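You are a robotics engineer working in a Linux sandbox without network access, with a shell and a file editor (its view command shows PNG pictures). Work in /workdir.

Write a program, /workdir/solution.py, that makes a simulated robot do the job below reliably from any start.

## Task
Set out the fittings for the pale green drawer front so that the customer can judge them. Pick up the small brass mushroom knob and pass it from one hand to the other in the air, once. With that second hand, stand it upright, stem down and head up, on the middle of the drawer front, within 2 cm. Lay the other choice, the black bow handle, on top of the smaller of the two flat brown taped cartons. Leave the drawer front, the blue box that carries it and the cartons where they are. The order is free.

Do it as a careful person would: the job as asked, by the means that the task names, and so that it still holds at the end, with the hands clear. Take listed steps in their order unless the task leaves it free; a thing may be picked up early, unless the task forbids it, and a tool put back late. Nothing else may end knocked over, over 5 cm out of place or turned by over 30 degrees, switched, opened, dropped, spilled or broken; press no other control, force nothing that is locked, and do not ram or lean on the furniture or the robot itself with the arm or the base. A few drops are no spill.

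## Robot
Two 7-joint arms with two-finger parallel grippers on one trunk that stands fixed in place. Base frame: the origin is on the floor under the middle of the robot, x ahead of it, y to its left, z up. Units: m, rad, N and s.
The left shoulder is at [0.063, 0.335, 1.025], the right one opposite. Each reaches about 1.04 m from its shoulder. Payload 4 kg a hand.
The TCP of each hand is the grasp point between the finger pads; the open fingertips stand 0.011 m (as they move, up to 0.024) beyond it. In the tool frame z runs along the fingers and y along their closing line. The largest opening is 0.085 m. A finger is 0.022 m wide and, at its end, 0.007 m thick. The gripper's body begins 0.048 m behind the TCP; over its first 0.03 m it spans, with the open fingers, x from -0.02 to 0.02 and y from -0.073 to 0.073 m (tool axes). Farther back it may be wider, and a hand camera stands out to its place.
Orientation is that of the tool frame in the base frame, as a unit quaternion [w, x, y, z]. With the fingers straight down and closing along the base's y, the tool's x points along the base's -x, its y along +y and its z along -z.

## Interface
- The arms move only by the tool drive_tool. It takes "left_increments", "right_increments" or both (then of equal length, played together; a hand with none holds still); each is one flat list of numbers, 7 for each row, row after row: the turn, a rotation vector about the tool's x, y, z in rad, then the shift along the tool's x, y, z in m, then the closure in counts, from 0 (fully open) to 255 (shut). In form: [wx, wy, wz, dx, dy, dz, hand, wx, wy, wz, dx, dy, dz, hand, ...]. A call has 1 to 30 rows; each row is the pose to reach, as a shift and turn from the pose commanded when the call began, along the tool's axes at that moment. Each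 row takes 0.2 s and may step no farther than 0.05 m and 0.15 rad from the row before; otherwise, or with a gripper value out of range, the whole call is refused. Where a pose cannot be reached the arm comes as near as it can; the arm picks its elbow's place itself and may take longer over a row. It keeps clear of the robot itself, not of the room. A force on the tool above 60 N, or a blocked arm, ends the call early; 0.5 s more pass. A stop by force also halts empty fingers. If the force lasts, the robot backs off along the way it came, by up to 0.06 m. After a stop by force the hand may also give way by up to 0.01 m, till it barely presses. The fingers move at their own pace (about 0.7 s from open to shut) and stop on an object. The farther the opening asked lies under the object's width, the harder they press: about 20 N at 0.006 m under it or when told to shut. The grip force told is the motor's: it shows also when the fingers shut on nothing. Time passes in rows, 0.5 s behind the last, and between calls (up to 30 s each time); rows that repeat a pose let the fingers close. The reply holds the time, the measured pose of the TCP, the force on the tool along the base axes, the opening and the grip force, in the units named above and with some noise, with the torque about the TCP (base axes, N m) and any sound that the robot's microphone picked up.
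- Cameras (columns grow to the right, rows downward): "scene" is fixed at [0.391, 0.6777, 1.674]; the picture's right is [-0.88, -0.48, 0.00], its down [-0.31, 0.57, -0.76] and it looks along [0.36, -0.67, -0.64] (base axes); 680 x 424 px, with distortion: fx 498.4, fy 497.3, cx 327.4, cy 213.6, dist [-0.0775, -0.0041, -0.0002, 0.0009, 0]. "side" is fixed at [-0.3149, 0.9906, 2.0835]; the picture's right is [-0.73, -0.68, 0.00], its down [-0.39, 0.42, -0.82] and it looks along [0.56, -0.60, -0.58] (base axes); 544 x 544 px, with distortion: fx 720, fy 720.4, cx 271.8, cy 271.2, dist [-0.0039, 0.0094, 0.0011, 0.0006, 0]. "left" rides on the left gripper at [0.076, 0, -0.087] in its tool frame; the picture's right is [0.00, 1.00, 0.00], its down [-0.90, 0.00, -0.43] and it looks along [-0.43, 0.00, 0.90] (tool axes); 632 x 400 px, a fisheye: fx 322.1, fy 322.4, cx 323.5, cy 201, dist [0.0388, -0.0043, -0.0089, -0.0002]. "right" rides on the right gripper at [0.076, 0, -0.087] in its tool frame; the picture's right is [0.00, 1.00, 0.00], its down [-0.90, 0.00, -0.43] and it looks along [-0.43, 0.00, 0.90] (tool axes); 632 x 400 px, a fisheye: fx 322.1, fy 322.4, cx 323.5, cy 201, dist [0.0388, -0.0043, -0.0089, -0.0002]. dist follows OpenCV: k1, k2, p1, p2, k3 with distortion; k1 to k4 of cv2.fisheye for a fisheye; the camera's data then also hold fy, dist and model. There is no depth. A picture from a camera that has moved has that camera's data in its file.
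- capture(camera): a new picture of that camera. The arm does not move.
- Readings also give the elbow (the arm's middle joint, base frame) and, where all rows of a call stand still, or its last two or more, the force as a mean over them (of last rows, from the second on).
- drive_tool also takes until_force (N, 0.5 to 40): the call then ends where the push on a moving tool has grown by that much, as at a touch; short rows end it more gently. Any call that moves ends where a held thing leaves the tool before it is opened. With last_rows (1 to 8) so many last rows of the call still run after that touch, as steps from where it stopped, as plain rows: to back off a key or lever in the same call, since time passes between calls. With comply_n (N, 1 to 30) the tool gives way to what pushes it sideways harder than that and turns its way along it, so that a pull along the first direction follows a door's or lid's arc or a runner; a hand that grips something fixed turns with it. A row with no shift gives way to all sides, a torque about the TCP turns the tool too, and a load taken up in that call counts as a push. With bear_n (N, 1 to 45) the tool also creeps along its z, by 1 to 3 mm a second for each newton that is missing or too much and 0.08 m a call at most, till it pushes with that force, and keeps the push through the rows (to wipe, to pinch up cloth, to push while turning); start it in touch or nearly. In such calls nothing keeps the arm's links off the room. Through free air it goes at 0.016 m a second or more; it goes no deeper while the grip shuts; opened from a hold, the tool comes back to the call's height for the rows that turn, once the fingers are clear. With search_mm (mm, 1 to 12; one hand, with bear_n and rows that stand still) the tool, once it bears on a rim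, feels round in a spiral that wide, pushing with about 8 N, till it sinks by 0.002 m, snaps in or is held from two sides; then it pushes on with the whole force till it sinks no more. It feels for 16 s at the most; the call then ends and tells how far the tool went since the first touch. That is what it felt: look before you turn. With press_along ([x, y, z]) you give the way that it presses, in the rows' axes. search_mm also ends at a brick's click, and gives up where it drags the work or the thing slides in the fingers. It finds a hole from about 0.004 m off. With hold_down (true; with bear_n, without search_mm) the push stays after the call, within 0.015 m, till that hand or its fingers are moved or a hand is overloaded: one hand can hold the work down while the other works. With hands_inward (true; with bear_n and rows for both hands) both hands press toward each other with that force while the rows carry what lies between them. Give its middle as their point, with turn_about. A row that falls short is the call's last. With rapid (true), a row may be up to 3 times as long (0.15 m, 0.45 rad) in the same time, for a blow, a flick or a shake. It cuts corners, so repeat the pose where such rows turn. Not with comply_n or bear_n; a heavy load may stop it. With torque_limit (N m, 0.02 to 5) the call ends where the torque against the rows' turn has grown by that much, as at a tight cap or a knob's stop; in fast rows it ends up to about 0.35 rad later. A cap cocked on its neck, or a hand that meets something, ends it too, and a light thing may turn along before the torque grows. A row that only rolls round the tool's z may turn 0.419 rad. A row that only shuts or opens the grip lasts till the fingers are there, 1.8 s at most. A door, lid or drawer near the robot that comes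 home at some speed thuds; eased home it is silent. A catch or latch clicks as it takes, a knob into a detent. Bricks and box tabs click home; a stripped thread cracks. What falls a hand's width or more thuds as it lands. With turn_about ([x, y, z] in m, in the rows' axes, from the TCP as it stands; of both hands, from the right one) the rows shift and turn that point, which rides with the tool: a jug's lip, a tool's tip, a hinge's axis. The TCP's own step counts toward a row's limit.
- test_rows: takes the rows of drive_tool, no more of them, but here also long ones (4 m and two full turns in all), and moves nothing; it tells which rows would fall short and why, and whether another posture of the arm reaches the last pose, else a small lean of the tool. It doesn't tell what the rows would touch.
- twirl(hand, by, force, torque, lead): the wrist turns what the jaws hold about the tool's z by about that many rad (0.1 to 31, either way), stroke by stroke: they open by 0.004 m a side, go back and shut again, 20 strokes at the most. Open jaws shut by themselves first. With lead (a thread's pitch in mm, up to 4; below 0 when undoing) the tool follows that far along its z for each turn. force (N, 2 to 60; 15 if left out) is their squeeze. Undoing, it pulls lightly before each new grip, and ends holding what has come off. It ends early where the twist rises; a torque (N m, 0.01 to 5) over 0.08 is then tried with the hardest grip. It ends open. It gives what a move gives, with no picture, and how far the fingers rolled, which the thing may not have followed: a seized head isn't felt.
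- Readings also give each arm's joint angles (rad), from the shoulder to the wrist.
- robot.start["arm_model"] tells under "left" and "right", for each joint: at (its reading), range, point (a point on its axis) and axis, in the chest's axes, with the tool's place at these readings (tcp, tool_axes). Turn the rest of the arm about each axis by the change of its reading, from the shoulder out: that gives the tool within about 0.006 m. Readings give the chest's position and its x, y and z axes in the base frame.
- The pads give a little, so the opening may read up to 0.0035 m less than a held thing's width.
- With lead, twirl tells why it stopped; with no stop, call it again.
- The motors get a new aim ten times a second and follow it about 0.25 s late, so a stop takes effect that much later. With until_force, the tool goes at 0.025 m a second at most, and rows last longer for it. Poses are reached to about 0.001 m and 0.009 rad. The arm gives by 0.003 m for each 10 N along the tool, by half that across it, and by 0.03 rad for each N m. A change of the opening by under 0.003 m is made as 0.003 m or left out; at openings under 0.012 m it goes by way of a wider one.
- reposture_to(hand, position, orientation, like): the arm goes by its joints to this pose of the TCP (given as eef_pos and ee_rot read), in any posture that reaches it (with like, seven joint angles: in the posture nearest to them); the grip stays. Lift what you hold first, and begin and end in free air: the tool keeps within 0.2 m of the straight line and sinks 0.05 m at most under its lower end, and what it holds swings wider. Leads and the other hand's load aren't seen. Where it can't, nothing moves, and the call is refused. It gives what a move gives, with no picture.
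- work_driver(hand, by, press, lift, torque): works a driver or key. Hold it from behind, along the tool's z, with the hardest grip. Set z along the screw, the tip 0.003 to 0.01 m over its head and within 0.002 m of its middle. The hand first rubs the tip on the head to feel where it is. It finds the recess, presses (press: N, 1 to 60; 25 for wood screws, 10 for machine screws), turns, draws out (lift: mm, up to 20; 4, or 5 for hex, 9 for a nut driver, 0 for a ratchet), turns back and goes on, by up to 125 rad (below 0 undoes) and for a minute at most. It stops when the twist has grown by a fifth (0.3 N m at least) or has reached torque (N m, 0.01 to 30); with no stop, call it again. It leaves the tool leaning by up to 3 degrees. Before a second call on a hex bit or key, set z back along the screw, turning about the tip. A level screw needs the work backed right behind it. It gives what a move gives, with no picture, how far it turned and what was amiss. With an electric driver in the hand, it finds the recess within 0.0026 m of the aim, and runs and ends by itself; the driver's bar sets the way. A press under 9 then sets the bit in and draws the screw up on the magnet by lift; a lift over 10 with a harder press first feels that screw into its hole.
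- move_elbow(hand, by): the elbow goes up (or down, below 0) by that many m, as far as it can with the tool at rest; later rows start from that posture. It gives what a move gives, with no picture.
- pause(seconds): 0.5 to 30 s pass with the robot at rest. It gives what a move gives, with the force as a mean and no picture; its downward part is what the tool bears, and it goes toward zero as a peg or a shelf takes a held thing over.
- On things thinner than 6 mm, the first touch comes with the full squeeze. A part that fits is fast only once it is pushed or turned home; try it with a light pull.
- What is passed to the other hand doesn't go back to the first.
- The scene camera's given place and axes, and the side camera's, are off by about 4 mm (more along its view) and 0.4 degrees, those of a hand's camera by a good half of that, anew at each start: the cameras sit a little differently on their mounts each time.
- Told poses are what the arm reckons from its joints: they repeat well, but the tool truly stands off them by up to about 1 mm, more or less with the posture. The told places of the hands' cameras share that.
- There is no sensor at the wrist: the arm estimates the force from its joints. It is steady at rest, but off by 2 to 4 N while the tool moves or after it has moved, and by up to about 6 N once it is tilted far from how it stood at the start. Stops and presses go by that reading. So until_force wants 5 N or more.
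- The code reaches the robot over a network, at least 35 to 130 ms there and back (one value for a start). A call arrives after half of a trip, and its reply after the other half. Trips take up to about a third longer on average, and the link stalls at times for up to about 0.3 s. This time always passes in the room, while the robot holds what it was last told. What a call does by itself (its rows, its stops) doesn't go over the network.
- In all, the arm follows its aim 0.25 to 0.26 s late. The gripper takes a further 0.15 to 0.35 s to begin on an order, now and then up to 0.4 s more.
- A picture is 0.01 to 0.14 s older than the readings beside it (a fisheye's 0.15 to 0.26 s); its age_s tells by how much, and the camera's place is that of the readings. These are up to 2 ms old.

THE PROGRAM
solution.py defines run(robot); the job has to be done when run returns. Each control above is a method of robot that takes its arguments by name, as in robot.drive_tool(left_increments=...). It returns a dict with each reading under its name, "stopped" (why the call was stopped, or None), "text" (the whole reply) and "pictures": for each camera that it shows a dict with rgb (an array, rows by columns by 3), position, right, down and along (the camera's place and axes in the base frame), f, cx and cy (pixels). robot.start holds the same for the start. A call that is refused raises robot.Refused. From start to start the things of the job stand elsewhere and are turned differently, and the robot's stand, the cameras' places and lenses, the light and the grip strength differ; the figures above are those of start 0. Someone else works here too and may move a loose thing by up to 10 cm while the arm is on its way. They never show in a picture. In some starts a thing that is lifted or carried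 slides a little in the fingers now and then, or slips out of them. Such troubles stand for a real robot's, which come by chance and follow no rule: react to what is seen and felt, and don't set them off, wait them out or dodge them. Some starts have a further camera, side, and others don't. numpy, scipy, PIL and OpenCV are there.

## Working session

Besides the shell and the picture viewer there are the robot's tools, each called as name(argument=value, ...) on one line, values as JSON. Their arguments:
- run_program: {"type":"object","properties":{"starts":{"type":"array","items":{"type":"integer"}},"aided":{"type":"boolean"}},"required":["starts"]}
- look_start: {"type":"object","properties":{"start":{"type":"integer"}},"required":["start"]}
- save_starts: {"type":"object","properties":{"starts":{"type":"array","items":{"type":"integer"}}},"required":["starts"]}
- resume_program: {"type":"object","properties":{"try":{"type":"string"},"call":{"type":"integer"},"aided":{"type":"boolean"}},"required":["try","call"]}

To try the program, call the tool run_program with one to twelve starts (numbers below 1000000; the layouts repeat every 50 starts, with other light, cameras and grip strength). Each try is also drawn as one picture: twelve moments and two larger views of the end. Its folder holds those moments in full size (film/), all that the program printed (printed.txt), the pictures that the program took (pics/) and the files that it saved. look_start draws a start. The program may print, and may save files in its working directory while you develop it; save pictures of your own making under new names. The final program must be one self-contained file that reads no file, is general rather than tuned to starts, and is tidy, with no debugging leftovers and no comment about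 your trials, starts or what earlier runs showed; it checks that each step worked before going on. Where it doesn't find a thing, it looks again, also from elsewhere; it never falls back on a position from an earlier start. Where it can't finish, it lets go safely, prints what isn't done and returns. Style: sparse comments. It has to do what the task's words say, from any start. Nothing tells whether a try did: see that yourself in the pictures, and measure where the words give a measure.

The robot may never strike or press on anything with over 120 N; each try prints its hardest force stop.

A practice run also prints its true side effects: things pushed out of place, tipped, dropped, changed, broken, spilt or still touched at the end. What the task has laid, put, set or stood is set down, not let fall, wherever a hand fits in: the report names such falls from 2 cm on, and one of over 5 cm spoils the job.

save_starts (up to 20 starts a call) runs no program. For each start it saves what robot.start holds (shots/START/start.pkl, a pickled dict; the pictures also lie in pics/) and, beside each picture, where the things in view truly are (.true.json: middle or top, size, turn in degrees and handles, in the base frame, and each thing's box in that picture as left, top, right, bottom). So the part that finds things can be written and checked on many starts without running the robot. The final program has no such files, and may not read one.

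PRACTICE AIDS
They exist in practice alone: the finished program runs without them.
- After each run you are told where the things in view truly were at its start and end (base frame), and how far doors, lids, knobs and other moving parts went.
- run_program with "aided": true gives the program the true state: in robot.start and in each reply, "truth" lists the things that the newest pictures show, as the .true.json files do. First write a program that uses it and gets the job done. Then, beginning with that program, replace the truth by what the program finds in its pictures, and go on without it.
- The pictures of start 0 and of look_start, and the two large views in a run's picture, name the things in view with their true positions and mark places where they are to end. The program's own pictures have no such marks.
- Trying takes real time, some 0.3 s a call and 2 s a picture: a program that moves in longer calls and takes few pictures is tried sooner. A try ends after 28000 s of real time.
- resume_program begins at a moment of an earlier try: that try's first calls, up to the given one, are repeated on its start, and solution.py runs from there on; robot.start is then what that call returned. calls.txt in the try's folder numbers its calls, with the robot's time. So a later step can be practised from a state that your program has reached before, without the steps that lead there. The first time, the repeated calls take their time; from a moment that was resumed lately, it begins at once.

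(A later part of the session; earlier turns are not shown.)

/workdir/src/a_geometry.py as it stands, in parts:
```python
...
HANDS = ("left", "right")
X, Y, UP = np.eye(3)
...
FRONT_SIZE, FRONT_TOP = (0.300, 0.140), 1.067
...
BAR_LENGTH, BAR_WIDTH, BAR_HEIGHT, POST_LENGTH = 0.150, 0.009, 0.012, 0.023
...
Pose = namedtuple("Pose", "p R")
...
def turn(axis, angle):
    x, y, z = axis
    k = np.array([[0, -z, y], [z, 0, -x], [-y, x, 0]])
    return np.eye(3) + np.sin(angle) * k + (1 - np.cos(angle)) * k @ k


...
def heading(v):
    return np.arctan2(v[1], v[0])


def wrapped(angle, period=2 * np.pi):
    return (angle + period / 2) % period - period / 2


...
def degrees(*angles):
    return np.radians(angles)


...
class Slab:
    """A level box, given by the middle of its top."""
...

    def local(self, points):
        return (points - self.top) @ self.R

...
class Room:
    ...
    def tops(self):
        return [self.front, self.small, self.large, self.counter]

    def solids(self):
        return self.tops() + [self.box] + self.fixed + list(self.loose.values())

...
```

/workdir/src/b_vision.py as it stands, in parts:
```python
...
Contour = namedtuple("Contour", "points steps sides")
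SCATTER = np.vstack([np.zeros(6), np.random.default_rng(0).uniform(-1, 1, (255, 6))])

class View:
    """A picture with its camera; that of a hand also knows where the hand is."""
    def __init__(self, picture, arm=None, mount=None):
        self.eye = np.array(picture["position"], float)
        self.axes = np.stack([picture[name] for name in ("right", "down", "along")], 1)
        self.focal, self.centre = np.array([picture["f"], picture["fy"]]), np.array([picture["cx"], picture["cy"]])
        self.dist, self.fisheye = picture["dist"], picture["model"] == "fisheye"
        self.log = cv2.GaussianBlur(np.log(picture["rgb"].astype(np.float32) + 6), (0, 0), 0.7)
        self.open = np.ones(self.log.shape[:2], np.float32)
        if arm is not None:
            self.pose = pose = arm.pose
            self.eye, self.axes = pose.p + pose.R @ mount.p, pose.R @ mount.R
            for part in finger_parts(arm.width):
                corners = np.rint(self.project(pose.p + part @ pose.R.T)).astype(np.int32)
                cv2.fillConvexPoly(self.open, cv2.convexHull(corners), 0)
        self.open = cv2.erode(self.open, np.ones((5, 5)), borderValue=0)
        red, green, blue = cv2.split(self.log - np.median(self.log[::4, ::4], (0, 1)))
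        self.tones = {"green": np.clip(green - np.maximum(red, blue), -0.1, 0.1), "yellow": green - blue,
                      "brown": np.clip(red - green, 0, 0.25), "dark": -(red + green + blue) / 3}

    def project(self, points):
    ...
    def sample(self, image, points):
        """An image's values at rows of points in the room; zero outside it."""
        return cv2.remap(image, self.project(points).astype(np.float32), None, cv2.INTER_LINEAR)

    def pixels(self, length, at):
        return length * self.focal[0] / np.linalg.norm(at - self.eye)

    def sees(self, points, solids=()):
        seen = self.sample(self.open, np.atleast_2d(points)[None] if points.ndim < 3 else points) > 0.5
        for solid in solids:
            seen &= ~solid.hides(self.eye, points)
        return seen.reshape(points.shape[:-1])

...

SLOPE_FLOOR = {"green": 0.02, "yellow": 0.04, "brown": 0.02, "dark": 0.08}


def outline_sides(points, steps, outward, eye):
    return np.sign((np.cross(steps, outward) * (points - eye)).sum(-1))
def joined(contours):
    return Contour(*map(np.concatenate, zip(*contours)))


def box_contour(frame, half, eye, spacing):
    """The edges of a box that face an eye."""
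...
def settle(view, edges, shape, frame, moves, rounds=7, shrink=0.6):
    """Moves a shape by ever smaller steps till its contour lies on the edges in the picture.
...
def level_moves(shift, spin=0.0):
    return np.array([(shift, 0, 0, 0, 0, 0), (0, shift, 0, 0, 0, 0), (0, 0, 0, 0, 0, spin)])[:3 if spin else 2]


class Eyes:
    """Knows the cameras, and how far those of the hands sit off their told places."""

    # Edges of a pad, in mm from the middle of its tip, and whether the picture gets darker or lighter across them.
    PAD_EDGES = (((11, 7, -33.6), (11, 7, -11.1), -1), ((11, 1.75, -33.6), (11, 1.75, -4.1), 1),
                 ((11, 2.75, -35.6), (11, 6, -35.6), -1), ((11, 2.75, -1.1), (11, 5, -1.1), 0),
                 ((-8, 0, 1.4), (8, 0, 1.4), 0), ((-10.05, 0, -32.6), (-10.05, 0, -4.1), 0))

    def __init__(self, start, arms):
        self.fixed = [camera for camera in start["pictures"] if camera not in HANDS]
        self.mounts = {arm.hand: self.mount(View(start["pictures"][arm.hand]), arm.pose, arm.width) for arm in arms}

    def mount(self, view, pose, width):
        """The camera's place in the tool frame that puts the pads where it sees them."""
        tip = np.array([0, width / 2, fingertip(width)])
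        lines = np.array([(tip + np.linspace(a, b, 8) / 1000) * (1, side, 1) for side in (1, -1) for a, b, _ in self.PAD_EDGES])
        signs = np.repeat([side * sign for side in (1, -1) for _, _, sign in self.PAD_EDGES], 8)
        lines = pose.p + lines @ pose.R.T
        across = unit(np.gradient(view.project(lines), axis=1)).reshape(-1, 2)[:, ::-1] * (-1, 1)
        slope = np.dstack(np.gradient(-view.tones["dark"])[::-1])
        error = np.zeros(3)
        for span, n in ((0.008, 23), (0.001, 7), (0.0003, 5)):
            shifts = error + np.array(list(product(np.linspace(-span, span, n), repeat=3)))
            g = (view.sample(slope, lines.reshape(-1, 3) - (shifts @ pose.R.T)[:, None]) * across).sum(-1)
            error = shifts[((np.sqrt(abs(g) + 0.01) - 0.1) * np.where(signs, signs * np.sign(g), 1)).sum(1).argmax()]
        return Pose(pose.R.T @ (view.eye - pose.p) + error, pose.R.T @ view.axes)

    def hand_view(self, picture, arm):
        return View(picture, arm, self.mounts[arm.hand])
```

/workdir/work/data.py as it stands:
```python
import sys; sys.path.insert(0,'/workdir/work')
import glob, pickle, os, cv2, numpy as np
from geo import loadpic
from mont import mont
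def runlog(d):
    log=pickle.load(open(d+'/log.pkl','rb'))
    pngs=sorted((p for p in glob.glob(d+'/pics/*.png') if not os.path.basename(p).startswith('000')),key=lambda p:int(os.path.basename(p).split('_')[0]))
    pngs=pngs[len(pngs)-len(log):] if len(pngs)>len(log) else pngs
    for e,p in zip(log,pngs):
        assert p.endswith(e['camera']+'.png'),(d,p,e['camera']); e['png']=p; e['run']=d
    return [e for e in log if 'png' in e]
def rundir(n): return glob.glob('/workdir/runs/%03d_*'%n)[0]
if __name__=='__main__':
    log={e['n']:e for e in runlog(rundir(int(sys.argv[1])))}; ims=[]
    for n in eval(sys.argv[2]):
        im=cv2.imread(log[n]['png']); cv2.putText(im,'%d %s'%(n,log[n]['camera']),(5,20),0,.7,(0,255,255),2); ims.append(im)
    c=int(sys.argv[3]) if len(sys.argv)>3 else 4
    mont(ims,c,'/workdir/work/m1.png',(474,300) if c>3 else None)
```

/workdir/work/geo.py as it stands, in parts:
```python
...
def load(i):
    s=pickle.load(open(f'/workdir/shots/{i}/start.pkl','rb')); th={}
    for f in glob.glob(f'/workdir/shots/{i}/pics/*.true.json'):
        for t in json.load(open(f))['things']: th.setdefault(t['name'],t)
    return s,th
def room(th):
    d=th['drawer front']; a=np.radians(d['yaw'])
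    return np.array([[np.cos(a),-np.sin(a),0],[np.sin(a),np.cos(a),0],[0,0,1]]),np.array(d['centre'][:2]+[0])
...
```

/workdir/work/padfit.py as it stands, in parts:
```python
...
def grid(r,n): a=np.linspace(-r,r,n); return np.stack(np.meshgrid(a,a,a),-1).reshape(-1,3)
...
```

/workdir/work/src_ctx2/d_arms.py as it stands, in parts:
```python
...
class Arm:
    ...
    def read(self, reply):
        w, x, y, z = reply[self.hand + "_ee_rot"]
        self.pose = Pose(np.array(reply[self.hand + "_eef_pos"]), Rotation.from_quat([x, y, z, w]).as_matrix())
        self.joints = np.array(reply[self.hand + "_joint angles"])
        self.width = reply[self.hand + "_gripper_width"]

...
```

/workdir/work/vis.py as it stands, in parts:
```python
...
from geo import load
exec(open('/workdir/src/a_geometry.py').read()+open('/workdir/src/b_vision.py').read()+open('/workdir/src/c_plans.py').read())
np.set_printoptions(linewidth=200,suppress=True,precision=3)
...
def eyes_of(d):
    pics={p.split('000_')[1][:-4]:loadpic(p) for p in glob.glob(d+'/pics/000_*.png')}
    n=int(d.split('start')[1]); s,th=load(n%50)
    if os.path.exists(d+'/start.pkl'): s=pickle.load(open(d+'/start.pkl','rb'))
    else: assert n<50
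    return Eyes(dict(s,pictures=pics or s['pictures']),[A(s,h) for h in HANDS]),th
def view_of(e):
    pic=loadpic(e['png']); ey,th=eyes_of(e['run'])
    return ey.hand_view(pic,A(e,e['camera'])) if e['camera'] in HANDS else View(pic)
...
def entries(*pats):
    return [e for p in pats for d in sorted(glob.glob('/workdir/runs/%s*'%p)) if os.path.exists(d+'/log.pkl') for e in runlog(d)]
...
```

View /workdir/work/m1.png

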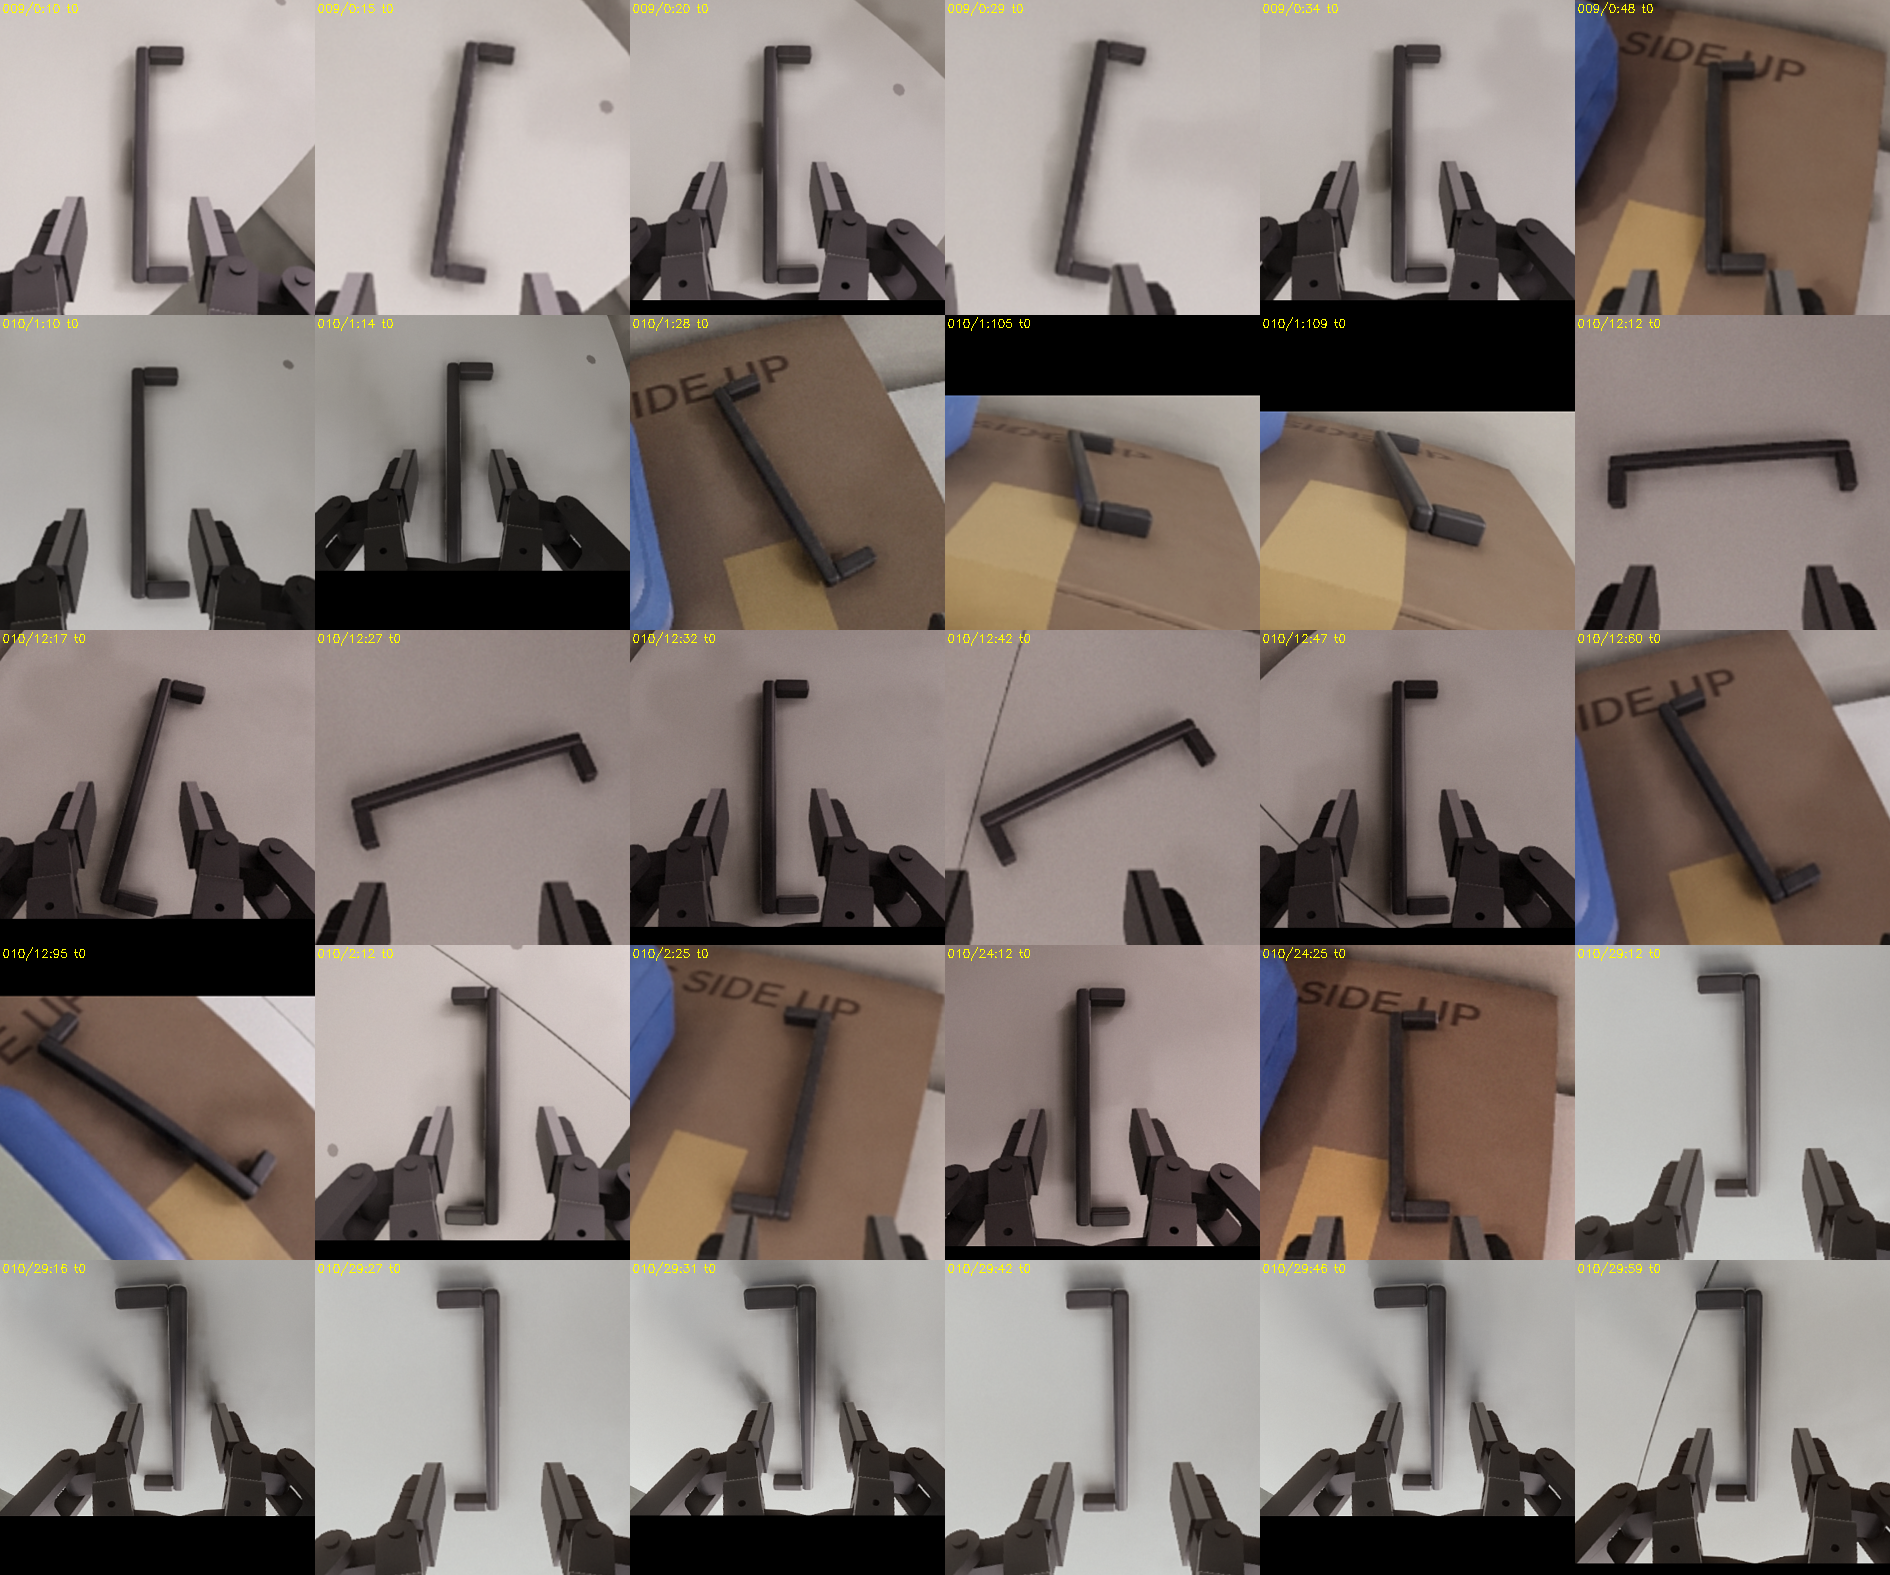

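```bash
cd /workdir; python3 - <<'E'
s=open('src/b_vision.py').read()
s=s.replace('''        self.tones = {"green": np.clip(green - np.maximum(red, blue), -0.1, 0.1), "yellow": green - blue,
                      "brown": np.clip(red - green, 0, 0.25), "dark": -(red + green + blue) / 3}
''','''        self.tones = {"green": np.clip(green - np.maximum(red, blue), -0.1, 0.1), "yellow": green - blue,
                      "brown": np.clip(red - green, 0, 0.25), "black": -red - np.maximum(red - blue, 0)}
''')
s=s.replace('''SLOPE_FLOOR = {"green": 0.02, "yellow": 0.04, "brown": 0.02, "dark": 0.08}\n\n\n''','')
s=s.replace('''SCATTER = np''','''SLOPE_FLOOR = {"green": 0.02, "yellow": 0.04, "brown": 0.02, "black": 0.08}\nSCATTER = np''')
s=s.replace('np.gradient(-view.tones["dark"])','np.gradient(view.log.mean(2))')
s=s.replace('''

class Eyes:''','''

def merit(view, edges, contour, solids=()):
    """The mean support of the part of a contour that is in sight, and that part's share and length in pixels."""
    support, lengths = view.support(edges, contour)
    seen = lengths * view.sees(contour.points, solids)
    return support[0] @ seen / (seen.sum() + 1e-9), seen.sum() / lengths.sum(), seen.sum()


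def bar_kernel(size, angle, pitch, offset=0.0):
    """A filter that averages over a turned rectangle, which may be offset sideways."""
    n = int(np.hypot(size[0] / 2, size[1] / 2 + abs(offset)) / pitch) + 1
    u, v = np.mgrid[-n:n + 1, -n:n + 1] * pitch
    inside = (np.clip((size[0] / 2 - abs(u * np.cos(angle) + v * np.sin(angle))) / pitch + 0.5, 0, 1)
              * np.clip((size[1] / 2 - abs(v * np.cos(angle) - u * np.sin(angle) - offset)) / pitch + 0.5, 0, 1))
    return np.float32(inside / inside.sum())


def peaks(image, least, apart):
    """The cells that top all others near them, the highest first."""
    cells = np.argwhere((image > least) & (image == cv2.dilate(image, np.ones((2 * apart + 1,) * 2))))
    return sorted(map(tuple, cells), key=lambda cell: -image[cell])


def slab_contour(slab):
    half = np.r_[slab.size, slab.height] / 2
    return lambda frame, eye: box_contour(Pose(frame.p - half[2] * UP, frame.R), half, eye, 0.008)


def fit_slab(view, slab, tone, solids=(), span=0.015):
    """A level box fitted near where it is thought to be, and the evidence for it."""
    edges, shape = view.edges(tone), slab_contour(slab)
    frame = settle(view, edges, shape, Pose(slab.top, slab.R), level_moves(span, 2 * span / slab.size.max()))
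    support, share, length = merit(view, edges, shape(frame, view.eye), solids)
    return Slab(frame.p, heading(frame.R[:, 0]), slab.size, slab.height), support, share, length


def spot_front(view, pitch=0.005):
    """The greenest rectangle of the drawer front's size, at its height."""
    points = Slab((0.6, 0, FRONT_TOP), 0, (1.4, 2.2), 0).grid(pitch)
    green, (length, width) = view.sample(view.tones["green"] * view.open, points), FRONT_SIZE
    angles, fits = np.radians(np.arange(-90, 90, 6)), []
    for angle in angles:
        inside, around = (cv2.filter2D(green, -1, bar_kernel((length + rim, width + rim), angle, pitch)) for rim in (0, 0.05))
        fits.append(inside - around + 0.2 * inside)
    k, *cell = np.unravel_index(np.argmax(fits), np.shape(fits))
    return Slab(points[tuple(cell)], angles[k], FRONT_SIZE, 0.018)


def handle_contour(frame, eye):
    half = np.array([BAR_LENGTH, BAR_WIDTH, BAR_HEIGHT]) / 2 - 0.0007
    post = np.array([0.005, POST_LENGTH / 2, half[2]])
    boxes = [(np.zeros(3), half)] + [(np.array([end * (half[0] - post[0]), half[1] + post[1], 0]), post) for end in (-1, 1)]
    points, steps, sides = joined(box_contour(Pose(frame.p + frame.R @ at, frame.R), size, eye, 0.004) for at, size in boxes)
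    local = abs((points - frame.p) @ frame.R - half[1] * Y)
    outline = (sides != 0) & ~((local[:, 0] > half[0] - 2 * post[0]) & (local[:, 1] < 1e-4))
    return Contour(points[outline], steps[outline], sides[outline])


def handle_seeds(view, room, pitch=0.003):
    """Places and directions of thin dark bars on the tops, the clearest first."""
    angles, found = np.radians(np.arange(0, 180, 5)), []
    for top in room.tops():
        points = top.grid(pitch, 0.03) + UP * BAR_HEIGHT / 2
        seen = np.float32(view.sees(points, room.blocks()))
        if seen.sum() < 400:
            continue
        dark = view.sample(view.tones["black"], points)
        dark = np.minimum(cv2.morphologyEx(dark, cv2.MORPH_TOPHAT, np.ones((9, 9))), 0.7) * seen
        fits = np.array([cv2.filter2D(dark, -1, bar_kernel((BAR_LENGTH, 0.008), angle, pitch))
                         - np.maximum(*(cv2.filter2D(dark, -1, bar_kernel((0.1, 0.006), angle, pitch, side)) for side in (-0.016, 0.016)))
                         for angle in angles])
        found += [(fits[:, i, j].max(), points[i, j], top.yaw + angles[fits[:, i, j].argmax()]) for i, j in peaks(fits.max(0), 0.15, 10)]
    return [Pose(point, turn(UP, angle + half_turn)) for _, point, angle in sorted(found, key=lambda f: -f[0])[:4] for half_turn in (0, np.pi)]


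def knob_seeds(view, room, pitch=0.0025):
    """Yellow spots on the tops that are no wider than the knob, the clearest first."""
    disc, found = cv2.getStructuringElement(cv2.MORPH_ELLIPSE, (17, 17)), []
    for top in room.tops():
        points = top.grid(pitch, 0.01) + 0.015 * UP
        spots = cv2.morphologyEx(view.sample(view.tones["yellow"], points), cv2.MORPH_TOPHAT, disc)
        spots = cv2.GaussianBlur(np.float32(spots * view.sees(points, room.blocks())), (0, 0), 0.007 / pitch)
        found += [(spots[cell], points[cell] - 0.015 * UP) for cell in peaks(spots, 0.07, 8)]
    return [point for _, point in sorted(found, key=lambda f: -f[0])[:4]]


class Eyes:''')
open('src/b_vision.py','w').write(s)
s=open('src/a_geometry.py').read()
s=s.replace('''    def local(self, points):''','''    def grid(self, pitch, margin=0.0):
        """Rows of points that cover the top."""
        us, vs = (np.arange(-half, half, pitch) for half in self.size / 2 + margin)
        return self.top + us[:, None, None] * self.R[:, 0] + vs[:, None] * self.R[:, 1]

    def local(self, points):''')
s=s.replace('''    def solids(self):''','''    def blocks(self):
        return [self.front, self.box, self.small, self.large]

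    def solids(self):''')
open('src/a_geometry.py','w').write(s)
E
cd work; cat > t6.py <<'E'
from vis import *
def test(name,v,th):
    D=th['drawer front']; t0=time.time(); g=spot_front(v); f,s,sh,l=fit_slab(v,g,'green')
    err=lambda f:(1e3*np.linalg.norm((f.top-D['centre'])[:2]),np.degrees(wrapped(f.yaw-np.radians(D['yaw']),np.pi)))
    print(name,'seed %.0f %.0f'%err(g),'fit %.1f %.1f'%err(f),'sup %.2f share %.2f len %.0f'%(s,sh,l),'t%.1f'%(time.time()-t0),'' if err(f)[0]<15 else '<<<<')
for i in range(50):
    s,th=load(i)
    for c in s['pictures']:
        if c not in HANDS: test('%d %s'%(i,c),View(s['pictures'][c]),th)
for e in entries('009','010'):
    if 'survey' in e['who']: test('%s %s'%(e['run'][-7:],e['camera']),view_of(e),eyes_of(e['run'])[1])
E
python3 t6.py
```

```text
0 scene seed 0 0 fit 13.4 -0.1 sup 1.01 share 1.00 len 597 t0.5 
0 side seed 15 0 fit 10.3 0.1 sup 1.00 share 1.00 len 441 t0.5 
1 scene seed 11 0 fit 1.1 -0.3 sup 0.89 share 1.00 len 541 t0.5 
1 side seed 15 0 fit 7.6 -0.8 sup 0.44 share 1.00 len 431 t0.5 
2 scene seed 11 0 fit 16.8 -0.3 sup 0.95 share 1.00 len 408 t0.5 <<<<
2 side seed 21 0 fit 1.9 -0.1 sup 0.98 share 1.00 len 805 t0.5 
3 scene seed 16 0 fit 1.8 0.2 sup 0.98 share 1.00 len 610 t0.5 
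3 side seed 438 -36 fit 458.3 -42.8 sup 0.26 share 0.03 len 19 t0.4 <<<<
4 scene seed 7 0 fit 8.2 -0.3 sup 1.00 share 1.00 len 539 t0.4 
4 side seed 14 0 fit 5.5 0.0 sup 0.82 share 1.00 len 413 t0.5 
5 scene seed 11 0 fit 3.2 -0.3 sup 0.85 share 1.00 len 446 t0.5 
5 side seed 11 0 fit 6.7 -0.1 sup 0.99 share 1.00 len 636 t0.5 
6 scene seed 5 0 fit 16.7 0.3 sup 1.01 share 1.00 len 438 t0.5 <<<<
6 side seed 7 0 fit 8.9 -0.1 sup 1.04 share 1.00 len 555 t0.5 
7 scene seed 5 0 fit 10.8 0.1 sup 0.94 share 1.00 len 566 t0.5 
7 side seed 7 0 fit 4.7 -0.4 sup 0.95 share 1.00 len 527 t0.5 
8 scene seed 16 0 fit 7.5 -0.1 sup 0.96 share 1.00 len 467 t0.5 
8 side seed 5 0 fit 4.4 0.3 sup 0.95 share 1.00 len 418 t0.5 
9 scene seed 7 0 fit 16.6 0.1 sup 0.99 share 1.00 len 558 t0.5 <<<<
9 side seed 5 0 fit 6.1 0.1 sup 0.98 share 1.00 len 498 t0.4 
10 scene seed 7 0 fit 17.4 0.8 sup 0.92 share 1.00 len 421 t0.4 <<<<
10 side seed 435 -54 fit 446.6 -56.5 sup 0.10 share 0.05 len 28 t0.4 <<<<
11 scene seed 7 0 fit 10.0 -0.4 sup 1.04 share 1.00 len 581 t0.4 
11 side seed 11 0 fit 9.7 0.0 sup 0.65 share 1.00 len 385 t0.5 
12 scene seed 7 0 fit 7.6 -0.0 sup 0.98 share 1.00 len 566 t0.5 
12 side seed 0 0 fit 12.0 0.0 sup 0.94 share 1.00 len 432 t0.5 
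13 scene seed 18 0 fit 7.8 0.0 sup 1.03 share 1.00 len 458 t0.5 
13 side seed 10 0 fit 4.8 -0.2 sup 0.95 share 1.00 len 486 t0.5 
14 scene seed 11 0 fit 7.2 0.2 sup 1.05 share 1.00 len 624 t0.5 
14 side seed 29 0 fit 4.0 -0.0 sup 0.91 share 1.00 len 417 t0.5 
15 scene seed 5 0 fit 5.6 0.1 sup 0.99 share 1.00 len 408 t0.5 
15 side seed 25 0 fit 11.5 -0.6 sup 0.86 share 1.00 len 507 t0.4 
16 scene seed 16 0 fit 13.9 -0.1 sup 1.00 share 1.00 len 506 t0.5 
16 side seed 65 0 fit 52.8 0.5 sup 0.70 share 1.00 len 459 t0.5 <<<<
17 scene seed 14 0 fit 3.8 -0.2 sup 0.86 share 1.00 len 394 t0.5 
17 side seed 1123 48 fit 1130.7 47.1 sup 0.00 share 0.37 len 146 t0.5 <<<<
18 scene seed 1007 -48 fit 989.4 -38.5 sup 0.17 share 0.29 len 140 t0.5 <<<<
18 side seed 379 -48 fit 386.5 -49.7 sup 0.14 share 0.40 len 247 t0.5 <<<<
19 scene seed 15 0 fit 4.2 0.3 sup 0.87 share 1.00 len 332 t0.5 
19 side seed 11 0 fit 3.7 0.2 sup 0.98 share 1.00 len 575 t0.5 
20 scene seed 5 0 fit 18.5 -0.0 sup 0.91 share 1.00 len 343 t0.5 <<<<
20 side seed 5 0 fit 8.8 0.1 sup 0.83 share 1.00 len 691 t0.5 
21 scene seed 11 6 fit 15.8 1.0 sup 0.75 share 1.00 len 361 t0.5 <<<<
21 side seed 5 0 fit 12.1 -0.4 sup 1.03 share 1.00 len 449 t0.5 
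22 scene seed 11 0 fit 2.9 -0.2 sup 0.93 share 1.00 len 455 t0.5 
22 side seed 7 0 fit 8.4 0.3 sup 0.98 share 1.00 len 538 t0.4 
23 scene seed 25 0 fit 14.1 -0.1 sup 0.91 share 1.00 len 537 t0.5 
23 side seed 15 0 fit 7.6 -0.6 sup 0.60 share 1.00 len 515 t0.5 
24 scene seed 5 0 fit 8.7 -0.3 sup 1.00 share 1.00 len 586 t0.5 
24 side seed 14 0 fit 5.9 0.1 sup 1.03 share 1.00 len 516 t0.5 
25 scene seed 11 0 fit 3.5 -0.1 sup 0.94 share 1.00 len 645 t0.5 
25 side seed 16 0 fit 3.2 -0.1 sup 1.01 share 1.00 len 507 t0.5 
26 scene seed 10 0 fit 8.3 0.1 sup 0.91 share 1.00 len 676 t0.5 
26 side seed 11 0 fit 10.7 0.3 sup 0.98 share 1.00 len 523 t0.5 
27 scene seed 14 0 fit 12.1 -0.2 sup 0.96 share 1.00 len 396 t0.5 
27 side seed 14 0 fit 2.3 -0.5 sup 0.92 share 1.00 len 654 t0.5 
28 scene seed 52 0 fit 59.9 0.7 sup 0.85 share 1.00 len 344 t0.5 <<<<
28 side seed 5 0 fit 10.2 -0.1 sup 0.98 share 1.00 len 535 t0.4 
29 scene seed 13 3 fit 3.7 0.0 sup 1.01 share 1.00 len 627 t0.4 
29 side seed 7 3 fit 2.9 -0.1 sup 0.84 share 1.00 len 410 t0.4 
30 scene seed 18 0 fit 4.9 -0.5 sup 0.85 share 1.00 len 581 t0.4 
30 side seed 10 0 fit 5.5 -0.1 sup 0.89 share 1.00 len 389 t0.4 
31 scene seed 5 0 fit 6.4 -0.2 sup 0.98 share 1.00 len 552 t0.4 
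31 side seed 5 0 fit 6.1 -0.1 sup 0.87 share 1.00 len 559 t0.4 
32 scene seed 30 0 fit 16.5 0.3 sup 0.92 share 1.00 len 605 t0.4 <<<<
32 side seed 11 0 fit 2.6 0.4 sup 1.02 share 1.00 len 481 t0.4 
33 scene seed 0 0 fit 12.7 -0.2 sup 0.80 share 1.00 len 451 t0.5 
33 side seed 11 0 fit 7.4 -0.2 sup 0.94 share 1.00 len 799 t0.5 
34 scene seed 20 0 fit 23.4 -0.1 sup 0.97 share 1.00 len 408 t0.4 <<<<
34 side seed 11 0 fit 10.2 -0.1 sup 0.96 share 1.00 len 552 t0.4 
35 scene seed 18 0 fit 8.0 0.7 sup 1.01 share 1.00 len 603 t0.4 
35 side seed 0 0 fit 8.9 -0.4 sup 1.02 share 1.00 len 471 t0.4 
36 scene seed 0 0 fit 19.7 0.1 sup 0.99 share 1.00 len 429 t0.5 <<<<
36 side seed 5 0 fit 7.2 0.2 sup 1.03 share 1.00 len 492 t0.5 
37 scene seed 5 0 fit 9.1 0.2 sup 0.97 share 1.00 len 603 t0.5 
37 side seed 27 0 fit 11.4 0.5 sup 0.96 share 1.00 len 478 t0.5 
38 scene seed 11 0 fit 20.7 -0.6 sup 1.00 share 1.00 len 339 t0.5 <<<<
38 side seed 14 0 fit 2.2 0.3 sup 0.95 share 1.00 len 737 t0.5 
39 scene seed 18 0 fit 8.4 0.1 sup 0.91 share 1.00 len 618 t0.5 
39 side seed 11 0 fit 2.8 0.2 sup 1.01 share 1.00 len 500 t0.5 
40 scene seed 22 0 fit 3.0 0.2 sup 0.84 share 1.00 len 419 t0.4 
40 side seed 438 -42 fit 449.9 -49.1 sup 0.04 share 0.08 len 52 t0.4 <<<<
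41 scene seed 16 0 fit 9.1 0.3 sup 0.97 share 1.00 len 481 t0.4 
41 side seed 431 -48 fit 416.3 -50.3 sup 0.12 share 0.42 len 259 t0.4 <<<<
42 scene seed 11 0 fit 6.1 0.3 sup 0.93 share 1.00 len 367 t0.4 
42 side seed 18 0 fit 3.3 0.4 sup 0.95 share 1.00 len 634 t0.4 
43 scene seed 10 0 fit 13.4 0.0 sup 1.01 share 1.00 len 490 t0.5 
43 side seed 7 0 fit 5.6 0.1 sup 0.96 share 1.00 len 490 t0.5 
44 scene seed 22 0 fit 9.1 0.7 sup 0.90 share 1.00 len 369 t0.4 
44 side seed 7 0 fit 4.7 -0.1 sup 0.99 share 1.00 len 556 t0.4 
45 scene seed 14 0 fit 5.3 0.3 sup 0.97 share 1.00 len 611 t0.4 
45 side seed 10 0 fit 8.8 0.2 sup 0.95 share 1.00 len 414 t0.4 
46 scene seed 11 0 fit 3.2 -0.2 sup 0.89 share 1.00 len 370 t0.4 
46 side seed 623 42 fit 613.8 37.9 sup 0.12 share 0.25 len 244 t0.4 <<<<
47 scene seed 16 0 fit 9.6 0.4 sup 0.99 share 1.00 len 358 t0.4 
47 side seed 11 0 fit 7.0 -0.1 sup 0.98 share 1.00 len 692 t0.4 
48 scene seed 11 0 fit 8.1 0.2 sup 0.94 share 1.00 len 536 t0.4 
48 side seed 11 0 fit 15.6 -0.2 sup 0.99 share 1.00 len 463 t0.4 <<<<
49 scene seed 16 0 fit 4.5 0.2 sup 0.99 share 1.00 len 611 t0.4 
49 side seed 14 0 fit 2.3 -0.3 sup 0.94 share 1.00 len 450 t0.5 
_start0 scene seed 0 0 fit 13.6 -0.1 sup 1.01 share 1.00 len 597 t0.5 
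_start0 side seed 5 0 fit 10.6 0.0 sup 0.77 share 1.00 len 440 t0.5 
_start0 left seed 1023 42 fit 1007.0 38.3 sup 0.12 share 0.54 len 299 t0.5 <<<<
_start0 right seed 14 6 fit 2.7 -0.2 sup 0.99 share 0.92 len 520 t0.5 
_start1 scene seed 18 -6 fit 6.9 -4.0 sup 0.36 share 1.00 len 539 t0.5 
_start1 side seed 10 0 fit 7.8 -0.7 sup 0.78 share 1.00 len 432 t0.5 
_start1 left seed 5 0 fit 1.8 0.2 sup 0.91 share 0.95 len 720 t0.5 
_start1 right seed 182 24 fit 181.1 23.4 sup 0.14 share 0.10 len 58 t0.5 <<<<
start12 scene seed 16 0 fit 11.9 -0.3 sup 0.76 share 1.00 len 564 t0.5 
start12 side seed 5 0 fit 12.6 0.2 sup 0.74 share 1.00 len 432 t0.5 
start12 left seed 5 0 fit 1.3 -0.1 sup 0.91 share 0.96 len 729 t0.5 
start12 right seed 182 24 fit 167.1 24.4 sup 0.07 share 0.15 len 86 t0.5 <<<<
_start2 scene seed 15 0 fit 16.8 -0.7 sup 0.68 share 1.00 len 408 t0.5 <<<<
_start2 side seed 21 0 fit 1.9 -0.1 sup 0.99 share 1.00 len 805 t0.4 
_start2 left seed 18 0 fit 3.6 0.1 sup 0.82 share 1.00 len 667 t0.5 
_start2 right seed 7 6 fit 5.9 0.1 sup 0.88 share 0.82 len 454 t0.5 
start24 scene seed 5 0 fit 9.0 -0.4 sup 1.01 share 1.00 len 585 t0.5 
start24 side seed 14 0 fit 6.0 -0.0 sup 1.02 share 1.00 len 516 t0.5 
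start24 left seed 14 0 fit 2.0 0.2 sup 0.92 share 1.00 len 629 t0.5 
start24 right seed 11 0 fit 3.6 0.2 sup 0.97 share 1.00 len 594 t0.5 
start29 scene seed 13 -3 fit 4.1 0.2 sup 1.01 share 1.00 len 628 t0.5 
start29 side seed 7 3 fit 2.7 -0.1 sup 0.99 share 1.00 len 410 t0.5 
start29 left seed 654 -87 fit 661.5 -89.9 sup 0.35 share 1.00 len 673 t0.5 <<<<
start29 right seed 4 3 fit 1.0 0.2 sup 0.93 share 1.00 len 909 t0.5 
_start4 scene seed 5 0 fit 8.5 -0.3 sup 1.02 share 1.00 len 539 t0.5 
_start4 side seed 14 0 fit 5.6 -0.0 sup 0.82 share 1.00 len 413 t0.5 
_start4 left seed 16 0 fit 1.2 -0.2 sup 0.86 share 1.00 len 624 t0.5 
_start4 right seed 14 6 fit 5.4 -0.4 sup 0.80 share 0.77 len 391 t0.5 
```

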